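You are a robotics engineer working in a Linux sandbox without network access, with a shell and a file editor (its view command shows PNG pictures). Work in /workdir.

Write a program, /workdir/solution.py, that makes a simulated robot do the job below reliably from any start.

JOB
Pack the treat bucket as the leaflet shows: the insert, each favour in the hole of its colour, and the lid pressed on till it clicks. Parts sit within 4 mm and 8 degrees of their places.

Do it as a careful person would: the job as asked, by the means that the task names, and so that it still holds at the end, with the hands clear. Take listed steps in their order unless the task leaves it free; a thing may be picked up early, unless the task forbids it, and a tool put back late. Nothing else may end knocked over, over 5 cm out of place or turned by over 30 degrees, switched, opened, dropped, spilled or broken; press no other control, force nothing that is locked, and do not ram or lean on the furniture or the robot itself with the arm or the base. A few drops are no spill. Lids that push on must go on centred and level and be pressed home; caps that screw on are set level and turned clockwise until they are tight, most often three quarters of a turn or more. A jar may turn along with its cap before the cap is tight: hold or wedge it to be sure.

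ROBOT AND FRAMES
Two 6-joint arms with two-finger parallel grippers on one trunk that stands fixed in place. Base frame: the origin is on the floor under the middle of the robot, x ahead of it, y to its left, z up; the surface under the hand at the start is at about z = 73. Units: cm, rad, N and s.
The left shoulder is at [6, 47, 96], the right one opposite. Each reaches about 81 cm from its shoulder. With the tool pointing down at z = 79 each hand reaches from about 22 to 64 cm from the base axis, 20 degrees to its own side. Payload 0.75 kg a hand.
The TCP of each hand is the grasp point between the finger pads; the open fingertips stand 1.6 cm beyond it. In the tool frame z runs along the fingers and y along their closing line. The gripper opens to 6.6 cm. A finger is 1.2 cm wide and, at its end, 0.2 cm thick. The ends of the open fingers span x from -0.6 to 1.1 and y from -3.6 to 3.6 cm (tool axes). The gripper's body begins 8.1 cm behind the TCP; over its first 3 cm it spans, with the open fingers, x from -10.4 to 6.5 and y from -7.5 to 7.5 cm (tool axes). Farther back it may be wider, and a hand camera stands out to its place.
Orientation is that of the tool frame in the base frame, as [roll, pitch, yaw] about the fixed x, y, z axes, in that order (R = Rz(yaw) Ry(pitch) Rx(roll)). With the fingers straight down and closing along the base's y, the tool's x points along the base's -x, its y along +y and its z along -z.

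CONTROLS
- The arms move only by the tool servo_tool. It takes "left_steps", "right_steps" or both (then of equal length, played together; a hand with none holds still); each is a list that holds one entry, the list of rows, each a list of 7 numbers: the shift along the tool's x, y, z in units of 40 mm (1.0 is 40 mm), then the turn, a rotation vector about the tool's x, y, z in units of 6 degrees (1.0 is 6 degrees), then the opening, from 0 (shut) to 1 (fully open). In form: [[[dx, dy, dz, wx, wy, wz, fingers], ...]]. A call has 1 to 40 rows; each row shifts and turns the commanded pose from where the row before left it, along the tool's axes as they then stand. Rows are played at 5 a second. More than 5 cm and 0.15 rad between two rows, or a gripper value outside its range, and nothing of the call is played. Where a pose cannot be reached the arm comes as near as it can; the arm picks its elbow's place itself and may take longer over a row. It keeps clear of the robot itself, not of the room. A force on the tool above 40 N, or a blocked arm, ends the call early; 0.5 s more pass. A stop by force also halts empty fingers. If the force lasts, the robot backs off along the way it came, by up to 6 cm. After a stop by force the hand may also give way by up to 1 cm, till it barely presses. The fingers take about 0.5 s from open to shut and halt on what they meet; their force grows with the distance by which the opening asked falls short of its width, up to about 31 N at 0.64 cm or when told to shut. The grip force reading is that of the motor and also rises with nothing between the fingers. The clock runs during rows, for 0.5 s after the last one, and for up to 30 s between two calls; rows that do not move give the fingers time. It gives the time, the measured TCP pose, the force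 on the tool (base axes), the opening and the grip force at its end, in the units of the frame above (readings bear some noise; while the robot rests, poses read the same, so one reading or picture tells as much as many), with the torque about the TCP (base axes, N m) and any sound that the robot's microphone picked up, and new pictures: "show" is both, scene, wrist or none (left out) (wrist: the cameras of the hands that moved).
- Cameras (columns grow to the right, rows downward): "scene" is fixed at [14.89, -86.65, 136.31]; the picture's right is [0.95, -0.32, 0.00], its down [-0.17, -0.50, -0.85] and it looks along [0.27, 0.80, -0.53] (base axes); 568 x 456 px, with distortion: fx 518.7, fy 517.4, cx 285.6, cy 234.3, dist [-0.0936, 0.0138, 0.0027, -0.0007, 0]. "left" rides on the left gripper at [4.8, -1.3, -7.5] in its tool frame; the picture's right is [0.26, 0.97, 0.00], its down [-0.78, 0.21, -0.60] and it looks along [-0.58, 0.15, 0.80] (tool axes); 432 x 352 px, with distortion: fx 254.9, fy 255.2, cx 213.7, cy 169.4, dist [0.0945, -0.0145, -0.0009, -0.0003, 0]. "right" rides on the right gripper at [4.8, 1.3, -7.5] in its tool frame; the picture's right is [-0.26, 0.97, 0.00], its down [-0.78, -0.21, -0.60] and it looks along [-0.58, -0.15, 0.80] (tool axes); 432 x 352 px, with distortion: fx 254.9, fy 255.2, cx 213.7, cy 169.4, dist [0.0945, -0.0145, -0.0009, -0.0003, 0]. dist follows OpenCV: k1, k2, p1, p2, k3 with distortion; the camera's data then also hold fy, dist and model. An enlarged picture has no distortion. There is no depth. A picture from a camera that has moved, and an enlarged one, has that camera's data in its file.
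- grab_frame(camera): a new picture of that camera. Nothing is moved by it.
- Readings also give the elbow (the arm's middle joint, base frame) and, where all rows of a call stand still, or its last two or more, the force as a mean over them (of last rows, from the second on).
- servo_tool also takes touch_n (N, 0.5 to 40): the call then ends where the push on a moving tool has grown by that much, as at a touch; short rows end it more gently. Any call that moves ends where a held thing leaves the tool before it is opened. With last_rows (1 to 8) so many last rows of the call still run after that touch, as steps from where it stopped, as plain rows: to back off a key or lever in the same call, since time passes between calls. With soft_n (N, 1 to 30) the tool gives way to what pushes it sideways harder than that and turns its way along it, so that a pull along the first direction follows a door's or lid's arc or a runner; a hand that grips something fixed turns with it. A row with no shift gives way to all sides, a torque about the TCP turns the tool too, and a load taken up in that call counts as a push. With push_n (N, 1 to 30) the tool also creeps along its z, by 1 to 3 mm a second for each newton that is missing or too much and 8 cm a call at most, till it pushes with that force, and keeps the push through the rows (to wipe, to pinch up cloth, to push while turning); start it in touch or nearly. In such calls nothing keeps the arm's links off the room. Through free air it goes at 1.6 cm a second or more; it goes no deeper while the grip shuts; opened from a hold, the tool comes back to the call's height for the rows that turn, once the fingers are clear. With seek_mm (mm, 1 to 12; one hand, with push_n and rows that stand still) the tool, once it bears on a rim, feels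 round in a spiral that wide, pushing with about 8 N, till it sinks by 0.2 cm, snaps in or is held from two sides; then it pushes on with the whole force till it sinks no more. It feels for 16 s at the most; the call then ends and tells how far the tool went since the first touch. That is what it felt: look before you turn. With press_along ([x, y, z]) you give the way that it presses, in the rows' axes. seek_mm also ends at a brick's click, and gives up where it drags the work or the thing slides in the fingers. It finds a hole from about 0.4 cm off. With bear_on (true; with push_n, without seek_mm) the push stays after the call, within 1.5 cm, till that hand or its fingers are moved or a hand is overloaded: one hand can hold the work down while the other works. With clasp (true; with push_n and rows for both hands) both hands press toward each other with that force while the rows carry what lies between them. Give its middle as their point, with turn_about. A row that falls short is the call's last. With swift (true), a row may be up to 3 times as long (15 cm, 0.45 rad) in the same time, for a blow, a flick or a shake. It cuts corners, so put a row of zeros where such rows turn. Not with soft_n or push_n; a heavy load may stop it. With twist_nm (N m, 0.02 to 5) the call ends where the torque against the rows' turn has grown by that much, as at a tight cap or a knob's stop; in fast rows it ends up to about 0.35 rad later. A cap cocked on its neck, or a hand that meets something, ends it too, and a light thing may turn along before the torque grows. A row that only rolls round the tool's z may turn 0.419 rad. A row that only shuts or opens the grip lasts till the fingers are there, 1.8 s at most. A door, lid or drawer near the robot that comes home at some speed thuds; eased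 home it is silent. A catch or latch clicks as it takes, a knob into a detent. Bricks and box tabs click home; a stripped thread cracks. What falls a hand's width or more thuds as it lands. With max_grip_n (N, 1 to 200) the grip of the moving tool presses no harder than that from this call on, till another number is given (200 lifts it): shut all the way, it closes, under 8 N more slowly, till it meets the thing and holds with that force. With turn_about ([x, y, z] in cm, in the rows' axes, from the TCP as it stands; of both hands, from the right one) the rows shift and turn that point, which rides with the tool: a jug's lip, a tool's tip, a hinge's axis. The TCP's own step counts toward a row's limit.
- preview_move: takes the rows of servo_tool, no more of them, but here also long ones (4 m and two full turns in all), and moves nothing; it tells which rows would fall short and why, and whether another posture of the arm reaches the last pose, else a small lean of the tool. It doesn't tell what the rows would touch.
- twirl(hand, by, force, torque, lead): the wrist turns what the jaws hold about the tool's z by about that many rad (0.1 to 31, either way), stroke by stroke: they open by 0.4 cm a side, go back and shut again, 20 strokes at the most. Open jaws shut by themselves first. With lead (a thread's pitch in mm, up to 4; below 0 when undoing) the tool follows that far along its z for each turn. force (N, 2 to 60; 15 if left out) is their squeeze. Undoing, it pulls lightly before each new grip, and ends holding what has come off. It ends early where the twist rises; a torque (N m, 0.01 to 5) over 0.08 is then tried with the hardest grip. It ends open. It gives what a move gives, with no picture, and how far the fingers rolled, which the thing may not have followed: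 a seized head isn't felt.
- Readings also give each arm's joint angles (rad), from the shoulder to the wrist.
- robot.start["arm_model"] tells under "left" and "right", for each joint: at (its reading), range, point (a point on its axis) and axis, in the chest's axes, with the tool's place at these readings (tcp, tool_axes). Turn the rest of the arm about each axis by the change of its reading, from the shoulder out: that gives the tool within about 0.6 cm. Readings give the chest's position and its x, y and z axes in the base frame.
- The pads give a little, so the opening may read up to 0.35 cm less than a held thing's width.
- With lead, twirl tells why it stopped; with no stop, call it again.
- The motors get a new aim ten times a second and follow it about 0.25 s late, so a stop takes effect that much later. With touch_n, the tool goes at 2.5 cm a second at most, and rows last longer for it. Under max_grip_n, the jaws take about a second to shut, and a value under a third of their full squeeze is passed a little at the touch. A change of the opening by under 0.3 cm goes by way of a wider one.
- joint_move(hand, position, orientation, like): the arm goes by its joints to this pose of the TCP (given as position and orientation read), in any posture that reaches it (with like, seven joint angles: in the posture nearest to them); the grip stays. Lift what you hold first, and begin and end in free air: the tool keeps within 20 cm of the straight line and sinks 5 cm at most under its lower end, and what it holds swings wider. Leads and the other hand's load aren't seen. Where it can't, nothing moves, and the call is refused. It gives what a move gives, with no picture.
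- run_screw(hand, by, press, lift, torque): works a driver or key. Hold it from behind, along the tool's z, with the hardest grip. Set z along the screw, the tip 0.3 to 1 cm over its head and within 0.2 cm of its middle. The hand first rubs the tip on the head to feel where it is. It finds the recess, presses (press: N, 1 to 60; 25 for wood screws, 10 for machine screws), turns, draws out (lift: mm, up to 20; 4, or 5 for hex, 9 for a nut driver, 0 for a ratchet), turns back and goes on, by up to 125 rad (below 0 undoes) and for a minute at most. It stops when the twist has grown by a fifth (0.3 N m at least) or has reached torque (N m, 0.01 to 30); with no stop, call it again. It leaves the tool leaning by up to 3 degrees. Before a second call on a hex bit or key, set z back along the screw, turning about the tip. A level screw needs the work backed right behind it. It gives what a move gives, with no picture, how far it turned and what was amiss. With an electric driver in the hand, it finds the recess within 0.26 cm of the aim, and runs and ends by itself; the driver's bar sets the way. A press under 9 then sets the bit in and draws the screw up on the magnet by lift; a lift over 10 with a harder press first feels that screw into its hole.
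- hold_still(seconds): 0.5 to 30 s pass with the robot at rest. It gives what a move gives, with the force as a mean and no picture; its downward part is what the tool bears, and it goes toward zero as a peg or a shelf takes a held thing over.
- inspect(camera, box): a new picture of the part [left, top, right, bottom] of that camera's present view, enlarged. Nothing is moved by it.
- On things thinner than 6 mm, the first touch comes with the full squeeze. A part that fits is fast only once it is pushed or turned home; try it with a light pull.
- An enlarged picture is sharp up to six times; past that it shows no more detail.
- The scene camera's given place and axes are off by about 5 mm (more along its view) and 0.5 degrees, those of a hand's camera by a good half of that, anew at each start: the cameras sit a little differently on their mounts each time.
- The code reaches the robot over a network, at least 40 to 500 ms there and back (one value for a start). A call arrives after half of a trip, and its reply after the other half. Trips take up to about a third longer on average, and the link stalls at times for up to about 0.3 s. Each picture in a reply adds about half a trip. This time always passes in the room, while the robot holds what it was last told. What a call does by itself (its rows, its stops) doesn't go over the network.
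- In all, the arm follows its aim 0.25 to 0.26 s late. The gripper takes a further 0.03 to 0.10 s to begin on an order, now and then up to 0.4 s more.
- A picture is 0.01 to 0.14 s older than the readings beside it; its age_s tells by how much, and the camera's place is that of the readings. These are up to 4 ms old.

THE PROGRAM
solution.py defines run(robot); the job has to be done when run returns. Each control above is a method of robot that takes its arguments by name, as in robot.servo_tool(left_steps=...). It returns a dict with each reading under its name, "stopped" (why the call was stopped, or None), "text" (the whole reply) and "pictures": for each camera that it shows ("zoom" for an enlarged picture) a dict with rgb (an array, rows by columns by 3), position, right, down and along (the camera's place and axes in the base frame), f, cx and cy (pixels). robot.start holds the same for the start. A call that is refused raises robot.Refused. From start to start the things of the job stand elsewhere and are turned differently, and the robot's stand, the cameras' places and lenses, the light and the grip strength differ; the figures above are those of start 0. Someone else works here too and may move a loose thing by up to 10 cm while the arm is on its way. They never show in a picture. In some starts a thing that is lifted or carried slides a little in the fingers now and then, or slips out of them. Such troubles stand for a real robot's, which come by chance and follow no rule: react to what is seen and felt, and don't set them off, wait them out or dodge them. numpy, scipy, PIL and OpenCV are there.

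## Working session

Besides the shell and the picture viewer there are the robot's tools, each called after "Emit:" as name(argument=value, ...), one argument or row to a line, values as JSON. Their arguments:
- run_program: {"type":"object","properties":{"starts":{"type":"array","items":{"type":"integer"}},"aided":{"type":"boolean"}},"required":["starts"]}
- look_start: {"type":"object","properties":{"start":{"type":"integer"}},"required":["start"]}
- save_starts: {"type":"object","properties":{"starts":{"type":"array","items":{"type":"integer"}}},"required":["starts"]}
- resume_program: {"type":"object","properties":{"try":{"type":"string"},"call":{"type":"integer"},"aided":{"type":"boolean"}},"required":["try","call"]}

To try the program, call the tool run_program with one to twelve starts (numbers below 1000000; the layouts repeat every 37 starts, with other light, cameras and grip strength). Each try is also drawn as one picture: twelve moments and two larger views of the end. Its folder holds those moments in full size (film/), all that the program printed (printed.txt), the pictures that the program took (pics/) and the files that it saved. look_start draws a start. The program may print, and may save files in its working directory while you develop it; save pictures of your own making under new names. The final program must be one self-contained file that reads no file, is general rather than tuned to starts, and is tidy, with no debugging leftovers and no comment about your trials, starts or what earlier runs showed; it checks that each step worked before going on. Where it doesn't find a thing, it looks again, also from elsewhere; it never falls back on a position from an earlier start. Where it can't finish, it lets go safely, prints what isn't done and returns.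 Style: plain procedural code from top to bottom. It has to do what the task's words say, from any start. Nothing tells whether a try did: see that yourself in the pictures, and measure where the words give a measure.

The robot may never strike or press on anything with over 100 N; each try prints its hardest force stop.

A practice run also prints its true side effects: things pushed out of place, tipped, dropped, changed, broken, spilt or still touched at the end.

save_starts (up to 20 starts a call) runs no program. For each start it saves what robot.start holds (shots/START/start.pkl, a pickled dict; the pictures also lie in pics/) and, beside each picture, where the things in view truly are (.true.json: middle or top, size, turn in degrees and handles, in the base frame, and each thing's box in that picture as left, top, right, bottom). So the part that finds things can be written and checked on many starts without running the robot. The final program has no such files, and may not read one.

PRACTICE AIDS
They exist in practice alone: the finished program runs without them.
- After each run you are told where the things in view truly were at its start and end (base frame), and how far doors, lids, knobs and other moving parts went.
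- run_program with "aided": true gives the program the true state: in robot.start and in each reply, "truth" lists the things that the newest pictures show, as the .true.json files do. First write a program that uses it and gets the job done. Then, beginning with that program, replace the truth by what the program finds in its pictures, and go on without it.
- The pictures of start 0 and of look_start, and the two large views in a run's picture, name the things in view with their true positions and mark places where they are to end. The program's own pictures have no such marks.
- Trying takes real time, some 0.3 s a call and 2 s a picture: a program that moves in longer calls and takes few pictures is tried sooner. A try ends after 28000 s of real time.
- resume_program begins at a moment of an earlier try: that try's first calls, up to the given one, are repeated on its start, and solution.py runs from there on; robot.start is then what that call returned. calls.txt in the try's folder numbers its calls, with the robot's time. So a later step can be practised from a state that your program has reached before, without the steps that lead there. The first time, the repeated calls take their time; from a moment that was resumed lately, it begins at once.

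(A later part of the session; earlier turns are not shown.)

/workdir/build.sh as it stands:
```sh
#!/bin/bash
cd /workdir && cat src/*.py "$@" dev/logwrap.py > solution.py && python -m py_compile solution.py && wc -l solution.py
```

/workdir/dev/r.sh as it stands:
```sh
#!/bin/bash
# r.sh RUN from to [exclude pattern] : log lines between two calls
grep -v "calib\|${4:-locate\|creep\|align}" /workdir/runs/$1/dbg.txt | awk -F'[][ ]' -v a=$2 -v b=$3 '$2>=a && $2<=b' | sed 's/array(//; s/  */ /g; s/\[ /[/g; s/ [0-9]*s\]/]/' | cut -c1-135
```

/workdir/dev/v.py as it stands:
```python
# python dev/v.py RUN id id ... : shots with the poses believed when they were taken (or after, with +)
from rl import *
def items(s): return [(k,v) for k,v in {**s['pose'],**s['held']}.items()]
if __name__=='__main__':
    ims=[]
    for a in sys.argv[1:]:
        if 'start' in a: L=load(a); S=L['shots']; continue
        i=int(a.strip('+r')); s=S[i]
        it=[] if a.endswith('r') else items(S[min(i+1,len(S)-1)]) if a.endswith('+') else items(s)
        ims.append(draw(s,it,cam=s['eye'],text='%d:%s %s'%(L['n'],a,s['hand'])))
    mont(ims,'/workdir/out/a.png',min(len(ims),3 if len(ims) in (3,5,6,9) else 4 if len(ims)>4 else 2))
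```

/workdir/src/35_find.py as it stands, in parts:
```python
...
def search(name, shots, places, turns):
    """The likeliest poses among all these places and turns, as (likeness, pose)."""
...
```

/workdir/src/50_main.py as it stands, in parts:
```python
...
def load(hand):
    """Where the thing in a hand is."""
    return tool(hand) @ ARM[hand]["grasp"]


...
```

```bash
cd /workdir; ls runs/023_start212; wc -c runs/023_*/printed.txt | tail -13; tail -8 runs/023_start212/calls.txt | cut -c1-200; grep -ci "snap\|click\|thud" runs/023_*/calls.txt
cat > dev/meas.py <<'E'
import numpy as np
# start: bucket xy, insert xy yaw, bubble, sweet, crayon(xy yaw), jelly(xy yaw), glow, lid
D={212:[33.4,-3.5,33.5,-3.5,-179,30.7,0.2,29.1,-4.9,33.5,-8.0,-179,37.8,-4.8,-107,36.1,0.3,33.4,-3.5],
213:[34.4,-13.1,34.4,-13.2,-46,33.7,-17.7,38.5,-15.4,37.9,-10.0,134,32.4,-9.0,116,29.8,-13.7,34.4,-13.1],
214:[44.9,-9.1,44.9,-9.2,105,47.8,-5.6,42.4,-5.4,40.4,-10.3,-75,44.7,-13.7,87,49.2,-10.9,44.9,-9.1],
215:[40.4,-22.6,40.4,-22.5,-89,36.7,-25.2,41.9,-26.9,45.0,-22.4,-90,41.7,-18.1,163,36.7,-19.8,40.4,-22.6],
216:[41.8,-13.5,41.9,-13.5,164,40.3,-9.2,37.2,-13.8,40.6,-18.1,-16,45.8,-16.1,-34,45.4,-10.6,41.8,-13.5],
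217:[35.1,-15.2,35.1,-15.1,-17,36.7,-19.4,39.7,-15.0,36.4,-10.6,163,31.2,-12.4,145,31.4,-17.8,35.1,-15.2],
218:[28.0,-17.7,28.0,-17.6,152,27.4,-13.0,23.5,-16.8,25.8,-21.7,-28,31.3,-20.9,-136,32.2,-15.6,28.0,-17.7],
219:[38.8,-6.6,38.9,-6.6,151,38.2,-2.0,34.4,-5.7,36.6,-10.7,151,42.1,-10.0,43,43.0,-4.6,38.8,-6.6],
220:[41.8,-11.9,41.8,-12.0,-179,39.1,-8.4,37.5,-13.5,41.9,-16.6,1,46.2,-13.3,164,44.4,-8.3,41.8,-11.9],
221:[47.4,-11.2,47.4,-11.1,106,50.3,-7.4,44.9,-7.2,43.0,-12.4,106,47.3,-15.7,-92,51.7,-12.7,47.4,-11.2],
222:[38.2,-13.4,38.2,-13.3,151,37.6,-8.7,33.7,-12.4,36.0,-17.2,151,41.5,-16.7,-137,42.5,-11.5,38.2,-13.4],
223:[39.2,-12.1,39.2,-12.0,-16,40.9,-16.3,43.9,-11.7,40.5,-7.5,164,35.4,-9.4,146,35.6,-14.9,39.2,-12.1]}
for s,d in D.items():
    b,i,y=complex(*d[:2]),complex(*d[2:4]),d[4]
    hole=lambda k:i+4.61*np.exp(1j*np.radians(y+90+72*k))
    e=[abs(i-b),abs(complex(*d[9:11])-hole(0)),abs(complex(*d[12:14])-hole(1)),abs(complex(*d[15:17])-hole(2)),abs(complex(*d[5:7])-hole(3)),abs(complex(*d[7:9])-hole(4)),abs(complex(*d[17:19])-b)]
    print(s,'mm',np.round(np.array(e)*10,1),'deg',(d[11]-y+90)%180-90,(d[14]-y-72+45)%90-45)
E
python dev/meas.py
```

```text
calls.txt
film
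film.png
pics
printed.txt
solution.py
0 runs/023_start212/printed.txt
0 runs/023_start213/printed.txt
0 runs/023_start214/printed.txt
0 runs/023_start215/printed.txt
0 runs/023_start216/printed.txt
0 runs/023_start217/printed.txt
0 runs/023_start218/printed.txt
0 runs/023_start219/printed.txt
0 runs/023_start220/printed.txt
0 runs/023_start221/printed.txt
0 runs/023_start222/printed.txt
0 runs/023_start223/printed.txt
0 total
700 961.5 s servo_tool
701 962.5 s servo_tool
702 964.6 s servo_tool
703 965.4 s servo_tool
704 966.5 s servo_tool
705 968.9 s servo_tool
706 969.7 s joint_move
707 974.5 s servo_tool
runs/023_start212/calls.txt:0
runs/023_start213/calls.txt:0
runs/023_start214/calls.txt:0
runs/023_start215/calls.txt:0
runs/023_start216/calls.txt:0
runs/023_start217/calls.txt:0
runs/023_start218/calls.txt:0
runs/023_start219/calls.txt:0
runs/023_start220/calls.txt:0
runs/023_start221/calls.txt:0
runs/023_start222/calls.txt:0
runs/023_start223/calls.txt:0
212 mm [1.  1.4 1.2 0.5 0.3 1.1 0. ] deg 0 0
213 mm [1.  1.8 0.6 1.5 1.1 0.5 0. ] deg 0 0
214 mm [1.  1.  1.1 0.5 0.2 0.7 0. ] deg 0 0
215 mm [1.  0.2 0.5 0.9 0.8 0.4 0. ] deg -1 0
216 mm [1.  1.7 0.8 1.5 0.4 1.7 0. ] deg 0 0
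217 mm [1.  1.  1.4 0.8 1.2 0.2 0. ] deg 0 0
218 mm [1.  0.5 1.  0.6 0.5 0.4 0. ] deg 0 0
219 mm [1.  0.9 0.6 0.9 1.4 0.3 0. ] deg 0 0
220 mm [1.  0.2 0.5 0.9 1.1 0.6 0. ] deg 0 1
221 mm [1.  0.4 0.6 0.4 0.9 1.1 0. ] deg 0 0
222 mm [1.  1.4 1.6 1.9 0.5 0.3 0. ] deg 0 0
223 mm [1.  0.7 0.3 0.7 1.3 1.7 0. ] deg 0 0
```

View /workdir/runs/023_start216/film.png

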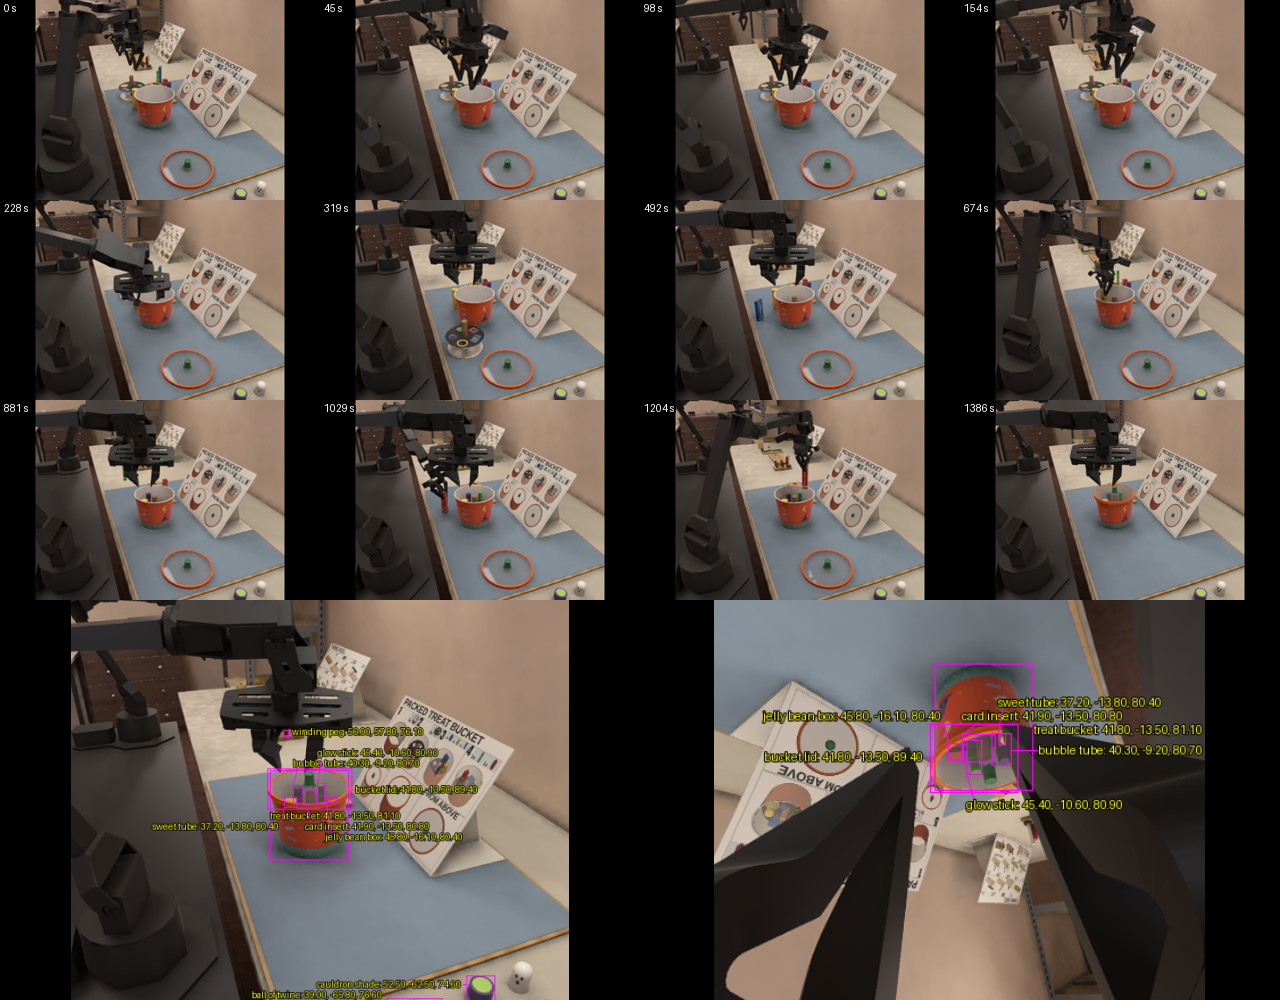

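```bash
cd /workdir; cp solution.py old/final_023.py; cp -r src old/src_023; ./build.sh
```

```text
1667 solution.py
```

Emit:
run_program(
  starts=[224,225,226,227,228,229,230,231,232,233,234,235],
  aided=false,
)

```text
start 224: the program ran to its end; ended at 1039 s after 711 calls; force stops 0; side effects: none; picture: runs/024_start224/film.png
truly, at the start (base frame, cm): treat bucket middle [43.1, -18.9, 81.1], turned -90.0 degrees; card insert middle [38.8, 2.6, 79.9], turned -65.0 degrees; bubble tube middle [53.7, -3.7, 79.8], turned -90.0 degrees; sweet tube middle [52.9, 31.3, 74.5], turned -178.0 degrees; crayon box middle [61.7, 23.6, 79.1], turned -62.0 degrees; jelly bean box middle [53.8, 2.1, 79.5], turned -90.0 degrees; glow stick middle [53.9, 13.7, 80.0], turned -90.0 degrees; bucket lid middle [38.9, -41.3, 75.8], turned 110.0 degrees; bucket kit board middle [51.1, -19.0, 73.4], turned -90.0 degrees; favour holder middle [53.8, 8.2, 74.5], turned -90.0 degrees; leaflet middle [69.5, -19.1, 87.2], turned -90.0 degrees
truly, at the end (base frame, cm): treat bucket middle [43.2, -18.9, 81.1], turned -91.0 degrees; card insert middle [43.2, -18.9, 80.8], turned 120.0 degrees; bubble tube middle [45.1, -14.6, 80.7], turned 123.0 degrees; sweet tube middle [39.7, -15.7, 80.4], turned -119.0 degrees; crayon box middle [39.2, -21.1, 80.2], turned -60.0 degrees; jelly bean box middle [44.2, -23.4, 80.4], turned 103.0 degrees; glow stick middle [47.8, -19.5, 80.9], turned 10.0 degrees; bucket lid middle [43.2, -18.9, 89.4], turned 129.0 degrees; winding peg middle [46.5, 52.8, 76.1], turned -90.0 degrees; winding peg middle [46.5, 57.2, 76.1], turned -90.0 degrees; winding peg middle [51.0, 52.8, 76.1], turned -90.0 degrees; winding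 peg middle [51.0, 57.2, 76.1], turned -90.0 degrees; spool spindle middle [55.5, 52.8, 79.0], turned -90.0 degrees; ball of twine middle [37.6, -70.5, 76.6], turned -83.0 degrees; crank handle middle [55.5, 57.2, 77.3], turned -90.0 degrees; cauldron shade middle [47.5, -67.5, 74.6], turned -90.0 degrees

start 225: the program ran to its end; ended at 920 s after 651 calls; force stops 0; side effects: none; picture: runs/024_start225/film.png
truly, at the start (base frame, cm): treat bucket middle [43.7, -9.4, 81.1], turned -90.0 degrees; card insert middle [37.1, 12.1, 79.9], turned -173.0 degrees; bubble tube middle [54.1, 6.0, 79.8], turned -90.0 degrees; sweet tube middle [43.6, 29.7, 79.3], turned 78.0 degrees; crayon box middle [63.0, 17.9, 79.1], turned -142.0 degrees; jelly bean box middle [54.1, 11.8, 79.5], turned -90.0 degrees; glow stick middle [54.1, 23.4, 80.0], turned -90.0 degrees; bucket lid middle [41.3, -33.7, 75.8], turned 178.0 degrees; favour holder middle [54.1, 17.8, 74.5], turned -90.0 degrees; bucket kit board middle [51.7, -9.4, 73.4], turned -90.0 degrees
truly, at the end (base frame, cm): treat bucket middle [44.0, -9.1, 81.1], turned -89.0 degrees; card insert middle [44.1, -9.2, 80.8], turned 121.0 degrees; bubble tube middle [45.9, -5.0, 80.7], turned 82.0 degrees; sweet tube middle [40.6, -6.2, 80.4], turned -54.0 degrees; crayon box middle [40.2, -11.6, 80.2], turned 121.0 degrees; jelly bean box middle [45.1, -13.7, 80.4], turned -77.0 degrees; glow stick middle [48.8, -9.6, 80.9], turned 176.0 degrees; bucket lid middle [44.0, -9.1, 89.4], turned -149.0 degrees; ball of twine middle [37.2, -58.9, 76.6], turned -74.0 degrees; winding peg middle [51.5, 62.8, 76.1], turned -90.0 degrees; cauldron shade middle [52.5, -57.5, 74.6], turned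 -90.0 degrees; winding peg middle [51.5, 67.2, 76.1], turned -90.0 degrees; winding peg middle [56.0, 62.8, 76.1], turned -90.0 degrees; pumpkin shade middle [51.5, -64.8, 74.9], turned -70.0 degrees

start 226: the program ran to its end; ended at 951 s after 659 calls; force stops 0; side effects: none; picture: runs/024_start226/film.png
truly, at the start (base frame, cm): treat bucket middle [45.7, -19.5, 81.1], turned 106.0 degrees; card insert middle [35.7, 1.7, 79.9], turned -90.0 degrees; bubble tube middle [52.8, -1.6, 79.8], turned -88.0 degrees; sweet tube middle [45.6, 18.8, 79.3], turned 133.0 degrees; crayon box middle [46.2, 4.6, 79.1], turned -60.0 degrees; jelly bean box middle [52.6, 4.2, 79.5], turned -88.0 degrees; glow stick middle [52.1, 15.8, 80.0], turned -88.0 degrees; bucket lid middle [46.5, -45.3, 75.8], turned -57.0 degrees; favour holder middle [52.4, 10.2, 74.5], turned -88.0 degrees; bucket kit board middle [51.0, -17.0, 73.4], turned -88.0 degrees; leaflet middle [69.3, -16.2, 87.2], turned -88.0 degrees
truly, at the end (base frame, cm): treat bucket middle [45.8, -19.4, 81.1], turned 105.0 degrees; card insert middle [45.8, -19.3, 80.8], turned 90.0 degrees; bubble tube middle [49.5, -16.6, 80.7], turned -93.0 degrees; sweet tube middle [44.5, -14.9, 80.4], turned -30.0 degrees; crayon box middle [41.2, -19.3, 80.2], turned -90.0 degrees; jelly bean box middle [44.5, -23.8, 80.4], turned -108.0 degrees; glow stick middle [49.6, -22.0, 80.9], turned -33.0 degrees; bucket lid middle [45.8, -19.4, 89.4], turned -28.0 degrees; winding peg middle [46.5, 52.8, 76.1], turned -90.0 degrees; winding peg middle [46.5, 57.2, 76.1], turned -90.0 degrees; winding peg middle [51.0, 52.8, 76.1], turned -90.0 degrees; winding peg middle [51.0, 57.2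, 76.1], turned -90.0 degrees; ball of twine middle [32.2, -72.4, 76.6], turned -69.0 degrees; cauldron shade middle [47.5, -67.5, 74.6], turned -90.0 degrees

start 227: the program ran to its end; ended at 796 s after 596 calls; force stops 0; side effects: none; picture: runs/024_start227/film.png
truly, at the start (base frame, cm): treat bucket middle [39.0, -14.5, 81.1], turned -90.0 degrees; card insert middle [34.5, 7.0, 79.9], turned -65.0 degrees; bubble tube middle [49.5, 0.8, 79.8], turned -90.0 degrees; sweet tube middle [58.7, 21.6, 79.3], turned -80.0 degrees; crayon box middle [31.4, 19.8, 79.1], turned -12.0 degrees; jelly bean box middle [49.5, 6.6, 79.5], turned -90.0 degrees; glow stick middle [49.5, 18.2, 80.0], turned -90.0 degrees; bucket lid middle [34.4, -36.1, 75.8], turned 16.0 degrees; favour holder middle [49.5, 12.6, 74.5], turned -90.0 degrees; bucket kit board middle [47.0, -14.5, 73.4], turned -90.0 degrees; leaflet middle [65.4, -14.5, 87.2], turned -90.0 degrees
truly, at the end (base frame, cm): treat bucket middle [39.2, -14.3, 81.1], turned -89.0 degrees; card insert middle [39.2, -14.4, 80.8], turned -71.0 degrees; bubble tube middle [36.5, -18.0, 80.7], turned -137.0 degrees; sweet tube middle [41.9, -18.1, 80.4], turned -22.0 degrees; crayon box middle [43.4, -12.9, 80.2], turned 109.0 degrees; jelly bean box middle [39.2, -9.7, 80.4], turned 91.0 degrees; glow stick middle [34.7, -13.1, 80.9], turned 165.0 degrees; bucket lid middle [39.2, -14.3, 89.4], turned 45.0 degrees; winding peg middle [46.5, 57.8, 76.1], turned -90.0 degrees; ball of twine middle [30.4, -66.3, 76.6], turned -103.0 degrees; winding peg middle [46.5, 62.2, 76.1], turned -90.0 degrees; winding peg middle [51.0, 57.8, 76.1], turned -90.0 degrees; winding peg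 middle [51.0, 62.2, 76.1], turned -90.0 degrees; cauldron shade middle [47.5, -62.5, 74.6], turned -90.0 degrees; spool spindle middle [55.5, 57.8, 79.0], turned -90.0 degrees; crank handle middle [55.5, 62.2, 77.3], turned -90.0 degrees

start 228: the program ran to its end; ended at 1132 s after 704 calls; force stops 0; side effects: none; picture: runs/024_start228/film.png
truly, at the start (base frame, cm): treat bucket middle [44.0, -19.5, 81.1], turned -90.0 degrees; card insert middle [39.5, 2.0, 79.9], turned -65.0 degrees; bubble tube middle [54.5, -4.2, 79.8], turned -90.0 degrees; sweet tube middle [63.3, 10.0, 79.3], turned -102.0 degrees; crayon box middle [45.5, 19.6, 79.1], turned 63.0 degrees; jelly bean box middle [54.5, 1.6, 79.5], turned -90.0 degrees; glow stick middle [54.5, 13.2, 80.0], turned -90.0 degrees; bucket lid middle [40.0, -46.7, 75.8], turned 0.0 degrees; favour holder middle [54.5, 7.6, 74.5], turned -90.0 degrees; bucket kit board middle [52.0, -19.5, 73.4], turned -90.0 degrees
truly, at the end (base frame, cm): treat bucket middle [44.0, -19.6, 81.1], turned -90.0 degrees; card insert middle [44.0, -19.7, 80.8], turned 105.0 degrees; bubble tube middle [46.9, -16.1, 80.7], turned -69.0 degrees; sweet tube middle [41.6, -15.7, 80.4], turned 126.0 degrees; crayon box middle [39.4, -20.8, 80.2], turned -76.0 degrees; jelly bean box middle [43.8, -24.4, 80.4], turned -3.0 degrees; glow stick middle [48.3, -21.4, 80.9], turned -21.0 degrees; bucket lid middle [44.0, -19.6, 89.4], turned 76.0 degrees; winding peg middle [51.5, 52.8, 76.1], turned -90.0 degrees; winding peg middle [51.5, 57.2, 76.1], turned -90.0 degrees; winding peg middle [56.0, 52.8, 76.1], turned -90.0 degrees; ball of twine middle [40.7, -70.7, 76.6], turned -109.0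 degrees; winding peg middle [56.0, 57.2, 76.1], turned -90.0 degrees; spool spindle middle [60.5, 52.8, 79.0], turned -90.0 degrees; crank handle middle [60.5, 57.2, 77.3], turned -90.0 degrees

start 229: the program ran to its end; ended at 868 s after 679 calls; force stops 0; side effects: none; picture: runs/024_start229/film.png
truly, at the start (base frame, cm): treat bucket middle [38.8, -17.9, 81.1], turned 179.0 degrees; card insert middle [33.2, 9.9, 79.9], turned 60.0 degrees; bubble tube middle [49.5, 0.8, 79.8], turned -90.0 degrees; sweet tube middle [49.2, -4.0, 79.3], turned -46.0 degrees; crayon box middle [58.2, 23.4, 79.1], turned -75.0 degrees; jelly bean box middle [49.5, 6.6, 79.5], turned -90.0 degrees; glow stick middle [49.5, 18.2, 80.0], turned -90.0 degrees; bucket lid middle [38.5, -38.0, 75.8], turned -90.0 degrees; bucket kit board middle [47.0, -14.5, 73.4], turned -90.0 degrees; favour holder middle [49.5, 12.6, 74.5], turned -90.0 degrees; leaflet middle [65.4, -14.5, 87.2], turned -90.0 degrees
truly, at the end (base frame, cm): treat bucket middle [39.0, -17.8, 81.1], turned -180.0 degrees; card insert middle [39.1, -17.7, 80.8], turned 45.0 degrees; bubble tube middle [43.6, -18.4, 80.7], turned 20.0 degrees; sweet tube middle [41.3, -13.6, 80.4], turned -42.0 degrees; crayon box middle [35.9, -14.5, 80.2], turned 45.0 degrees; jelly bean box middle [35.0, -19.8, 80.4], turned -153.0 degrees; glow stick middle [39.8, -22.3, 80.9], turned -80.0 degrees; bucket lid middle [39.0, -17.8, 89.4], turned -59.0 degrees; winding peg middle [46.5, 57.8, 76.1], turned -90.0 degrees; ball of twine middle [34.2, -67.6, 76.6], turned -110.0 degrees; winding peg middle [46.5, 62.2, 76.1], turned -90.0 degrees; winding peg middle [51.0, 57.8, 76.1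], turned -90.0 degrees; cauldron shade middle [47.5, -62.5, 74.6], turned -90.0 degrees; winding peg middle [51.0, 62.2, 76.1], turned -90.0 degrees; spool spindle middle [55.5, 57.8, 79.0], turned -90.0 degrees; crank handle middle [55.5, 62.2, 77.3], turned -90.0 degrees

start 230: the program ran to its end; ended at 1244 s after 732 calls; force stops 0; side effects: none; picture: runs/024_start230/film.png
truly, at the start (base frame, cm): treat bucket middle [35.0, -15.3, 81.1], turned -18.0 degrees; card insert middle [32.1, 16.9, 79.9], turned 160.0 degrees; bubble tube middle [49.5, 0.8, 79.8], turned -90.0 degrees; sweet tube middle [58.9, 35.3, 74.5], turned -7.0 degrees; crayon box middle [57.4, 10.9, 79.1], turned -114.0 degrees; jelly bean box middle [49.5, 6.6, 79.5], turned -90.0 degrees; glow stick middle [49.5, 18.2, 80.0], turned -90.0 degrees; bucket lid middle [42.6, -40.5, 75.8], turned -175.0 degrees; favour holder middle [49.5, 12.6, 74.5], turned -90.0 degrees; bucket kit board middle [47.0, -14.5, 73.4], turned -90.0 degrees
truly, at the end (base frame, cm): treat bucket middle [35.2, -15.2, 81.1], turned -18.0 degrees; card insert middle [35.3, -15.1, 80.8], turned 120.0 degrees; bubble tube middle [37.1, -10.9, 80.7], turned -95.0 degrees; sweet tube middle [31.9, -11.9, 80.4], turned 59.0 degrees; crayon box middle [31.3, -17.3, 80.2], turned 120.0 degrees; jelly bean box middle [36.3, -19.6, 80.4], turned -78.0 degrees; glow stick middle [39.8, -15.6, 80.9], turned 6.0 degrees; bucket lid middle [35.2, -15.2, 89.4], turned -144.0 degrees; ball of twine middle [32.1, -65.0, 76.6], turned -106.0 degrees; winding peg middle [46.5, 57.8, 76.1], turned -90.0 degrees; winding peg middle [46.5, 62.2, 76.1], turned -90.0 degrees; winding peg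 middle [51.0, 57.8, 76.1], turned -90.0 degrees; cauldron shade middle [47.5, -62.5, 74.6], turned -90.0 degrees; winding peg middle [51.0, 62.2, 76.1], turned -90.0 degrees; spool spindle middle [55.5, 57.8, 79.0], turned -90.0 degrees; crank handle middle [55.5, 62.2, 77.3], turned -90.0 degrees

start 231: the program ran to its end; ended at 871 s after 626 calls; force stops 0; side effects: none; picture: runs/024_start231/film.png
truly, at the start (base frame, cm): treat bucket middle [40.1, -16.5, 81.1], turned 96.0 degrees; card insert middle [36.3, 4.8, 79.9], turned 45.0 degrees; bubble tube middle [52.1, 2.0, 79.8], turned -89.0 degrees; sweet tube middle [44.5, 29.2, 79.3], turned -128.0 degrees; crayon box middle [57.8, 20.9, 79.1], turned 36.0 degrees; jelly bean box middle [52.1, 7.8, 79.5], turned -89.0 degrees; glow stick middle [52.0, 19.4, 80.0], turned -89.0 degrees; bucket lid middle [44.7, -40.2, 75.8], turned 6.0 degrees; bucket kit board middle [49.8, -13.4, 73.4], turned -89.0 degrees; favour holder middle [52.0, 13.8, 74.5], turned -89.0 degrees; leaflet middle [68.1, -13.2, 87.2], turned -89.0 degrees
truly, at the end (base frame, cm): treat bucket middle [40.5, -16.3, 81.1], turned 96.0 degrees; card insert middle [40.5, -16.2, 80.8], turned 31.0 degrees; bubble tube middle [44.7, -17.9, 80.7], turned 21.0 degrees; sweet tube middle [43.5, -12.7, 80.4], turned -169.0 degrees; crayon box middle [38.1, -12.3, 80.2], turned -148.0 degrees; jelly bean box middle [36.0, -17.2, 80.4], turned -167.0 degrees; glow stick middle [40.1, -20.8, 80.9], turned -93.0 degrees; bucket lid middle [40.5, -16.3, 89.4], turned 36.0 degrees; winding peg middle [46.5, 57.8, 76.1], turned -90.0 degrees; winding peg middle [46.5, 62.2, 76.1], turned -90.0 degrees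; winding peg middle [51.0, 57.8, 76.1], turned -90.0 degrees; cauldron shade middle [47.5, -62.5, 74.6], turned -90.0 degrees; winding peg middle [51.0, 62.2, 76.1], turned -90.0 degrees; spool spindle middle [55.5, 57.8, 79.0], turned -90.0 degrees; crank handle middle [55.5, 62.2, 77.3], turned -90.0 degrees

start 232: the program ran to its end; ended at 811 s after 570 calls; force stops 0; side effects: none; picture: runs/024_start232/film.png
truly, at the start (base frame, cm): treat bucket middle [40.5, -25.0, 81.1], turned 175.0 degrees; card insert middle [33.1, 2.9, 79.9], turned -145.0 degrees; bubble tube middle [49.6, -3.0, 79.8], turned -88.0 degrees; sweet tube middle [41.6, 19.9, 79.3], turned 60.0 degrees; crayon box middle [56.3, 11.4, 79.1], turned 138.0 degrees; jelly bean box middle [49.4, 2.8, 79.5], turned -88.0 degrees; glow stick middle [49.1, 14.4, 80.0], turned -88.0 degrees; bucket lid middle [37.1, -49.4, 75.8], turned -102.0 degrees; favour holder middle [49.2, 8.9, 74.5], turned -88.0 degrees; bucket kit board middle [47.6, -18.4, 73.4], turned -88.0 degrees; leaflet middle [65.9, -17.8, 87.2], turned -88.0 degrees
truly, at the end (base frame, cm): treat bucket middle [40.5, -24.9, 81.1], turned 175.0 degrees; card insert middle [40.6, -24.9, 80.8], turned -178.0 degrees; bubble tube middle [37.7, -21.2, 80.7], turned -6.0 degrees; sweet tube middle [36.2, -26.4, 80.4], turned -13.0 degrees; crayon box middle [40.8, -29.4, 80.2], turned -178.0 degrees; jelly bean box middle [45.0, -26.2, 80.4], turned 74.0 degrees; glow stick middle [43.2, -21.1, 80.9], turned 59.0 degrees; bucket lid middle [40.5, -24.9, 89.4], turned -71.0 degrees; winding peg middle [46.5, 52.8, 76.1], turned -90.0 degrees; winding peg middle [46.5, 57.2, 76.1], turned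 -90.0 degrees; winding peg middle [51.0, 52.8, 76.1], turned -90.0 degrees; winding peg middle [51.0, 57.2, 76.1], turned -90.0 degrees; ball of twine middle [33.5, -70.3, 76.6], turned -123.0 degrees; spool spindle middle [55.5, 52.8, 79.0], turned -90.0 degrees; crank handle middle [55.5, 57.2, 77.3], turned -90.0 degrees; cauldron shade middle [47.5, -67.5, 74.6], turned -90.0 degrees

start 233: the program ran to its end; ended at 876 s after 624 calls; force stops 0; side effects: none; picture: runs/024_start233/film.png
truly, at the start (base frame, cm): treat bucket middle [41.2, -13.4, 81.1], turned -88.0 degrees; card insert middle [34.7, 10.4, 79.9], turned 144.0 degrees; bubble tube middle [51.3, 2.2, 79.8], turned -88.0 degrees; sweet tube middle [58.6, 12.9, 79.3], turned 85.0 degrees; crayon box middle [54.0, -4.6, 79.1], turned 44.0 degrees; jelly bean box middle [51.1, 8.0, 79.5], turned -88.0 degrees; glow stick middle [50.7, 19.6, 80.0], turned -88.0 degrees; bucket lid middle [41.1, -43.4, 75.8], turned 30.0 degrees; favour holder middle [50.9, 14.0, 74.5], turned -88.0 degrees; bucket kit board middle [49.2, -13.2, 73.4], turned -88.0 degrees
truly, at the end (base frame, cm): treat bucket middle [41.4, -13.6, 81.1], turned -89.0 degrees; card insert middle [41.5, -13.5, 80.8], turned 120.0 degrees; bubble tube middle [43.3, -9.4, 80.7], turned 96.0 degrees; sweet tube middle [38.1, -10.5, 80.4], turned -32.0 degrees; crayon box middle [37.5, -15.7, 80.2], turned 120.0 degrees; jelly bean box middle [42.5, -18.0, 80.4], turned -78.0 degrees; glow stick middle [46.1, -14.0, 80.9], turned -4.0 degrees; bucket lid middle [41.4, -13.6, 89.4], turned 75.0 degrees; winding peg middle [46.5, 57.8, 76.1], turned -90.0 degrees; ball of twine middle [36.4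, -65.3, 76.6], turned -99.0 degrees; winding peg middle [46.5, 62.2, 76.1], turned -90.0 degrees; winding peg middle [51.0, 57.8, 76.1], turned -90.0 degrees; winding peg middle [51.0, 62.2, 76.1], turned -90.0 degrees; spool spindle middle [55.5, 57.8, 79.0], turned -90.0 degrees; crank handle middle [55.5, 62.2, 77.3], turned -90.0 degrees

start 234: the program ran to its end; ended at 1052 s after 605 calls; force stops 0; side effects: none; picture: runs/024_start234/film.png
truly, at the start (base frame, cm): treat bucket middle [37.8, -13.4, 81.1], turned 92.0 degrees; card insert middle [36.4, 9.2, 79.9], turned 138.0 degrees; bubble tube middle [52.6, 1.9, 79.8], turned -91.0 degrees; sweet tube middle [40.6, 23.9, 79.3], turned 58.0 degrees; crayon box middle [58.7, 26.8, 79.1], turned 106.0 degrees; jelly bean box middle [52.8, 7.7, 79.5], turned -91.0 degrees; glow stick middle [53.0, 19.3, 80.0], turned -91.0 degrees; bucket lid middle [41.9, -42.9, 75.8], turned 92.0 degrees; bucket kit board middle [49.8, -13.3, 73.4], turned -91.0 degrees; leaflet middle [68.2, -13.7, 87.2], turned -91.0 degrees; favour holder middle [52.9, 13.8, 74.5], turned -91.0 degrees
truly, at the end (base frame, cm): treat bucket middle [37.9, -13.3, 81.1], turned 93.0 degrees; card insert middle [37.9, -13.2, 80.8], turned 121.0 degrees; bubble tube middle [39.8, -8.9, 80.7], turned 64.0 degrees; sweet tube middle [34.4, -10.2, 80.4], turned -74.0 degrees; crayon box middle [33.9, -15.6, 80.2], turned 121.0 degrees; jelly bean box middle [39.0, -17.6, 80.4], turned 103.0 degrees; glow stick middle [42.6, -13.5, 80.9], turned -21.0 degrees; bucket lid middle [37.9, -13.3, 89.4], turned 137.0 degrees; winding peg middle [46.5, 57.8, 76.1], turned -90.0 degrees; winding peg middle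 [46.5, 62.2, 76.1], turned -90.0 degrees; winding peg middle [51.0, 57.8, 76.1], turned -90.0 degrees; cauldron shade middle [47.5, -62.5, 74.6], turned -90.0 degrees; winding peg middle [51.0, 62.2, 76.1], turned -90.0 degrees; spool spindle middle [55.5, 57.8, 79.0], turned -90.0 degrees; crank handle middle [55.5, 62.2, 77.3], turned -90.0 degrees

start 235: the program ran to its end; ended at 950 s after 651 calls; force stops 0; side effects: none; picture: runs/024_start235/film.png
truly, at the start (base frame, cm): treat bucket middle [47.6, -16.6, 81.1], turned -172.0 degrees; card insert middle [38.4, 4.2, 79.9], turned 176.0 degrees; bubble tube middle [54.8, 0.3, 79.8], turned -95.0 degrees; sweet tube middle [65.0, 16.6, 79.3], turned -177.0 degrees; crayon box middle [40.4, 17.9, 79.1], turned -152.0 degrees; jelly bean box middle [55.3, 6.1, 79.5], turned -95.0 degrees; glow stick middle [56.3, 17.6, 80.0], turned -95.0 degrees; bucket lid middle [43.6, -43.3, 75.8], turned -96.0 degrees; bucket kit board middle [51.0, -14.8, 73.4], turned -95.0 degrees; leaflet middle [69.3, -16.3, 87.2], turned -95.0 degrees
truly, at the end (base frame, cm): treat bucket middle [47.7, -16.4, 81.1], turned -173.0 degrees; card insert middle [47.8, -16.4, 80.8], turned 150.0 degrees; bubble tube middle [47.5, -11.8, 80.7], turned 16.0 degrees; sweet tube middle [43.4, -15.5, 80.4], turned 96.0 degrees; crayon box middle [45.5, -20.4, 80.2], turned 150.0 degrees; jelly bean box middle [50.9, -19.9, 80.4], turned -49.0 degrees; glow stick middle [52.1, -14.5, 80.9], turned -162.0 degrees; bucket lid middle [47.7, -16.4, 89.4], turned -66.0 degrees; winding peg middle [46.5, 52.8, 76.1], turned -90.0 degrees; winding peg middle [46.5, 57.2, 76.1], turned -90.0 degrees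; winding peg middle [51.0, 52.8, 76.1], turned -90.0 degrees; winding peg middle [51.0, 57.2, 76.1], turned -90.0 degrees; ball of twine middle [31.3, -69.4, 76.6], turned -101.0 degrees; spool spindle middle [55.5, 52.8, 79.0], turned -90.0 degrees; crank handle middle [55.5, 57.2, 77.3], turned -90.0 degrees; cauldron shade middle [47.5, -67.5, 74.6], turned -90.0 degrees
```

```bash
cd /workdir; cat runs/024_*/printed.txt; for d in runs/024_start*; do echo "== $(basename $d) chooses $(grep -c CHOOSE $d/dbg.txt) blocked $(grep -c BLOCKED $d/dbg.txt) snap $(grep -c 'SOUND.*snap' $d/dbg.txt)"; grep "FAILED\|MOVED\|DROPPED\|failed\|STOPPED\|REACH\|NO ROUTE\|Error\|thud\|seek" $d/dbg.txt | sed 's/array(//; s/  */ /g; s/\[ /[/g' | cut -c1-120 | head -6; done
echo; echo "largest in-hand slides / set-down heights"; python - <<'E'
import re,glob
for d in sorted(glob.glob('/workdir/runs/02[24]_start*')):
    o=[]
    for l in open(d+'/dbg.txt'):
        m=re.search(r'\] load ([a-z ]+) \[[\d, ]+\] \[(.*?)\] \[(.*?)\] (\S+)',l)
        if m:
            v=[float(x) for x in m.group(2).split()]; r=[float(x) for x in m.group(3).split()]
            if float(m.group(4))>0.6 and (v[2]<-0.55 or max(map(abs,r[:2]))>6): o.append('%s %.1f/%.0f'%(m.group(1)[:5],v[2],max(map(abs,r[:2]))))
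    if o: print(d[-12:],'; '.join(o))
E
```

```text
== 024_start224 chooses 13 blocked 0 snap 1
[259 453s] STOPPED stopped in row 8 (left hand): the held thing left the tool; the commanded pose is now the measured on
[259 453s] PUT FAILED 0.00
[259 453s] DROPPED sweet tube 0.00 [52.66 24.76 90.89]
== 024_start225 chooses 13 blocked 1 snap 1
== 024_start226 chooses 12 blocked 2 snap 1
[556 822s] PUT FAILED 2.09
== 024_start227 chooses 12 blocked 0 snap 1
== 024_start228 chooses 14 blocked 3 snap 1
== 024_start229 chooses 11 blocked 3 snap 1
== 024_start230 chooses 13 blocked 2 snap 1
== 024_start231 chooses 12 blocked 1 snap 1
== 024_start232 chooses 11 blocked 0 snap 1
== 024_start233 chooses 13 blocked 0 snap 1
[138 259s] approach failed [0.27 -0.3 0.83]
== 024_start234 chooses 12 blocked 0 snap 1
== 024_start235 chooses 12 blocked 1 snap 1

largest in-hand slides / set-down heights
022_start202 jelly -0.9/5
022_start204 jelly -1.2/10
022_start208 bubbl 0.3/14; bubbl -1.0/5; jelly -0.6/0
022_start211 sweet -2.2/2
024_start224 lid -0.6/0
024_start225 crayo -1.8/8
024_start226 jelly -1.5/1
024_start230 inser -1.1/0
024_start232 crayo -2.1/1
```

```bash
cd /workdir; dev/r.sh 024_start224 215 345; dev/r.sh 024_start233 120 160
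```

```text
[235] landed [0. 0.06 -0.14] [0.06 -0.12 0.27]
[239] sight right crayon box [69] [0.03 0.03 -0.11] [-0.2 -0.43 0.23] [0.98]
[239] at its place crayon box [0.02 0.07 -0.1 ] [-0.13 -0.55 0.5 ]
[239] CHOOSE sweet tube left False ([27.27, -14.77, 73.9 ]), 60)
[243] sight left sweet tube [70] [-0.08 -0.01 0.03] [0.12 0.07 -0. ] [1. 0.61]
[245] sight left sweet tube [70, 71] [0.14 0.03 -0.32] [-0.05 -0.34 0. ] [0.8 0.54]
[247] sight left sweet tube [70, 71, 72] [-0.09 -0.05 0.18] [0.12 0.54 0. ] [0.83 0.49]
[252] sight left sweet tube [75] [0.04 0.03 0.05] [-0.16 -0.27 -0. ] [1.]
[257] gripped sweet tube 2.75 [-0.15 0.11 -0.02 -0. -0. 0.01]
[259] STOPPED stopped in row 8 (left hand): the held thing left the tool; the commanded pose is now the measured one
[259] PUT FAILED 0.00
[259] DROPPED sweet tube 0.00 [52.66 24.76 90.89]
[260] sight left sweet tube [76] [0.12 0.27 -0. ] [-0.54 0.16 0. ] [0.17]
[263] sight left sweet tube [77] [0.04 0.11 -0.01] [-0.06 -0.03 -0. ] [0.13]
[265] sight left sweet tube [78] [0.07 0.16 0.03] [-0.16 0.29 0. ] [0.08]
[267] sight left sweet tube [79] [-0.29 -0.11 0.06] [-0.2 0.11 0. ] [0.04]
[276] sight left sweet tube [83] [-0.15 0.1 0.14] [0.91 1.38 0. ] [1. 0.62]
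[278] sight left sweet tube [83, 84] [0.01 0. -0.02] [-0.01 0.01 0. ] [0.98 0.58]
[280] sight left sweet tube [83, 84, 85] [0.01 0.01 -0.01] [0.01 -0.06 -0. ] [0.96 0.56]
[280] at its place sweet tube [47.27 -14.66 -5.79] [0.07 90.03 -0.57]
[280] CHOOSE sweet tube left False ([31.8 , -7.29, 73.9 ]), 60)
[283] sight left sweet tube [86] [-0.08 0.04 0.04] [0.11 0.41 0. ] [0.98 0.58]
[285] sight left sweet tube [86, 87] [0.2 0.02 0. ] [-0.41 -0.91 -0. ] [0.79 0.4 ]
[287] sight left sweet tube [86, 87, 88] [0.02 -0.03 -0.04] [0.11 0.27 0. ] [0.84 0.49]
[292] sight left sweet tube [91] [-0.03 -0. -0.05] [0.08 0.03 -0. ] [1.01]
[297] gripped sweet tube 2.77 [0.01 -0.14 -0.01 0.01 -0. -0. ]
[304] load sweet tube [94] [0.07 0.03 -0.08] [-0.09 0.62 -0. ] 0.99
[317] landed [0.3 -0.27 0.03] [-0.01 -0.19 1.06]
[321] sight left sweet tube [95] [0.01 0.03 0.02] [-0.09 -0.17 0. ] [0.51]
[324] sight right sweet tube [96] [0.06 -0.14 0.03] [0.12 0.12 -0. ] [0.97]
[324] at its place sweet tube [-3.5 -10.55 -1.11] [0.27 0.24 -1.62]
[324] CHOOSE sweet tube right True ([39.9 , -15.67, 75.03]), -5)
[327] sight right sweet tube [97] [-0.15 0.22 0.07] [0.02 -0.07 0. ] [0.99]
[332] sight right sweet tube [100] [0.1 -0.02 -0.02] [-0.12 0. -0. ] [0.95]
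[338] gripped sweet tube 2.75 [-0.28 -0.06 -0.07 -0. -0.01 -0. ]
[121] sight right insert [40] [-0.02 0. 0.02] [-0.02 -0.15 0.2 ] [1.01]
[121] at its place insert [0.06 -0.06 0.01] [0.01 -0.27 0.37]
[121] CHOOSE crayon box left False ([29.58, -1.84, 73.9 ]), 45)
[125] sight left crayon box [41] [0.19 -0.08 -0.15] [-0.04 -0.43 1.28] [0.96]
[130] sight left crayon box [44] [-0.26 0.12 0.24] [-0.1 0.07 -0.91] [1.01]
[138] approach failed [0.27 -0.3 0.83]
[138] CHOOSE crayon box right False ([29.58, -1.84, 73.9 ]), 15)
[142] sight right crayon box [45] [0.06 -0.25 -0.04] [0.16 0.27 -0.67] [1.]
[147] sight right crayon box [48] [0.12 0.1 0.05] [-0.59 0.51 -0.6 ] [1.01]
[153] gripped crayon box 1.58 [-0.45 -0.07 -0.56 0. -0.02 -0. ]
[157] watch glow stick [49, 50] [12.34 13.14 0.34]
[159] load crayon box [51] [0.05 -0.05 -0.06] [0.73 -0.39 -4.87] 0.91
```

```bash
cd /workdir; python dev/v.py 024_start224 75r 76r 77r 83r 91r 94r; python - <<'E'
import pickle,numpy as np
L=pickle.load(open('/workdir/runs/024_start224/log.pkl','rb'))
for i in range(255,260):
    n,k,r=L['calls'][i]
    print(i+1,n,len(k.get('left_steps',[[]])[0]),r.get('left_position'),r.get('left_grip_width'),r.get('left_gripper_force'),r.get('left_wrist_force'),r.get('heard'),r.get('stopped'))
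E
```

```text
256 servo_tool 1 [52.92, 35.54, 75.41] 4.46 0.1 [7.7, 0.2, -4.9] None None
257 servo_tool 12 [52.66, 35.58, 75.32] 2.75 29.1 [2.8, -0.3, 0.3] None None
258 servo_tool 6 [52.74, 35.67, 77.79] 2.75 28.6 [7.3, -0.5, -6.4] None None
259 servo_tool 40 [53.05, 34.35, 91.7] 0.0 22.0 [4.0, 1.8, 1.1] None stopped in row 8 (left hand): the held thing left the tool; the commanded pose is now the measured one
260 inspect 0 None None None None None None
```

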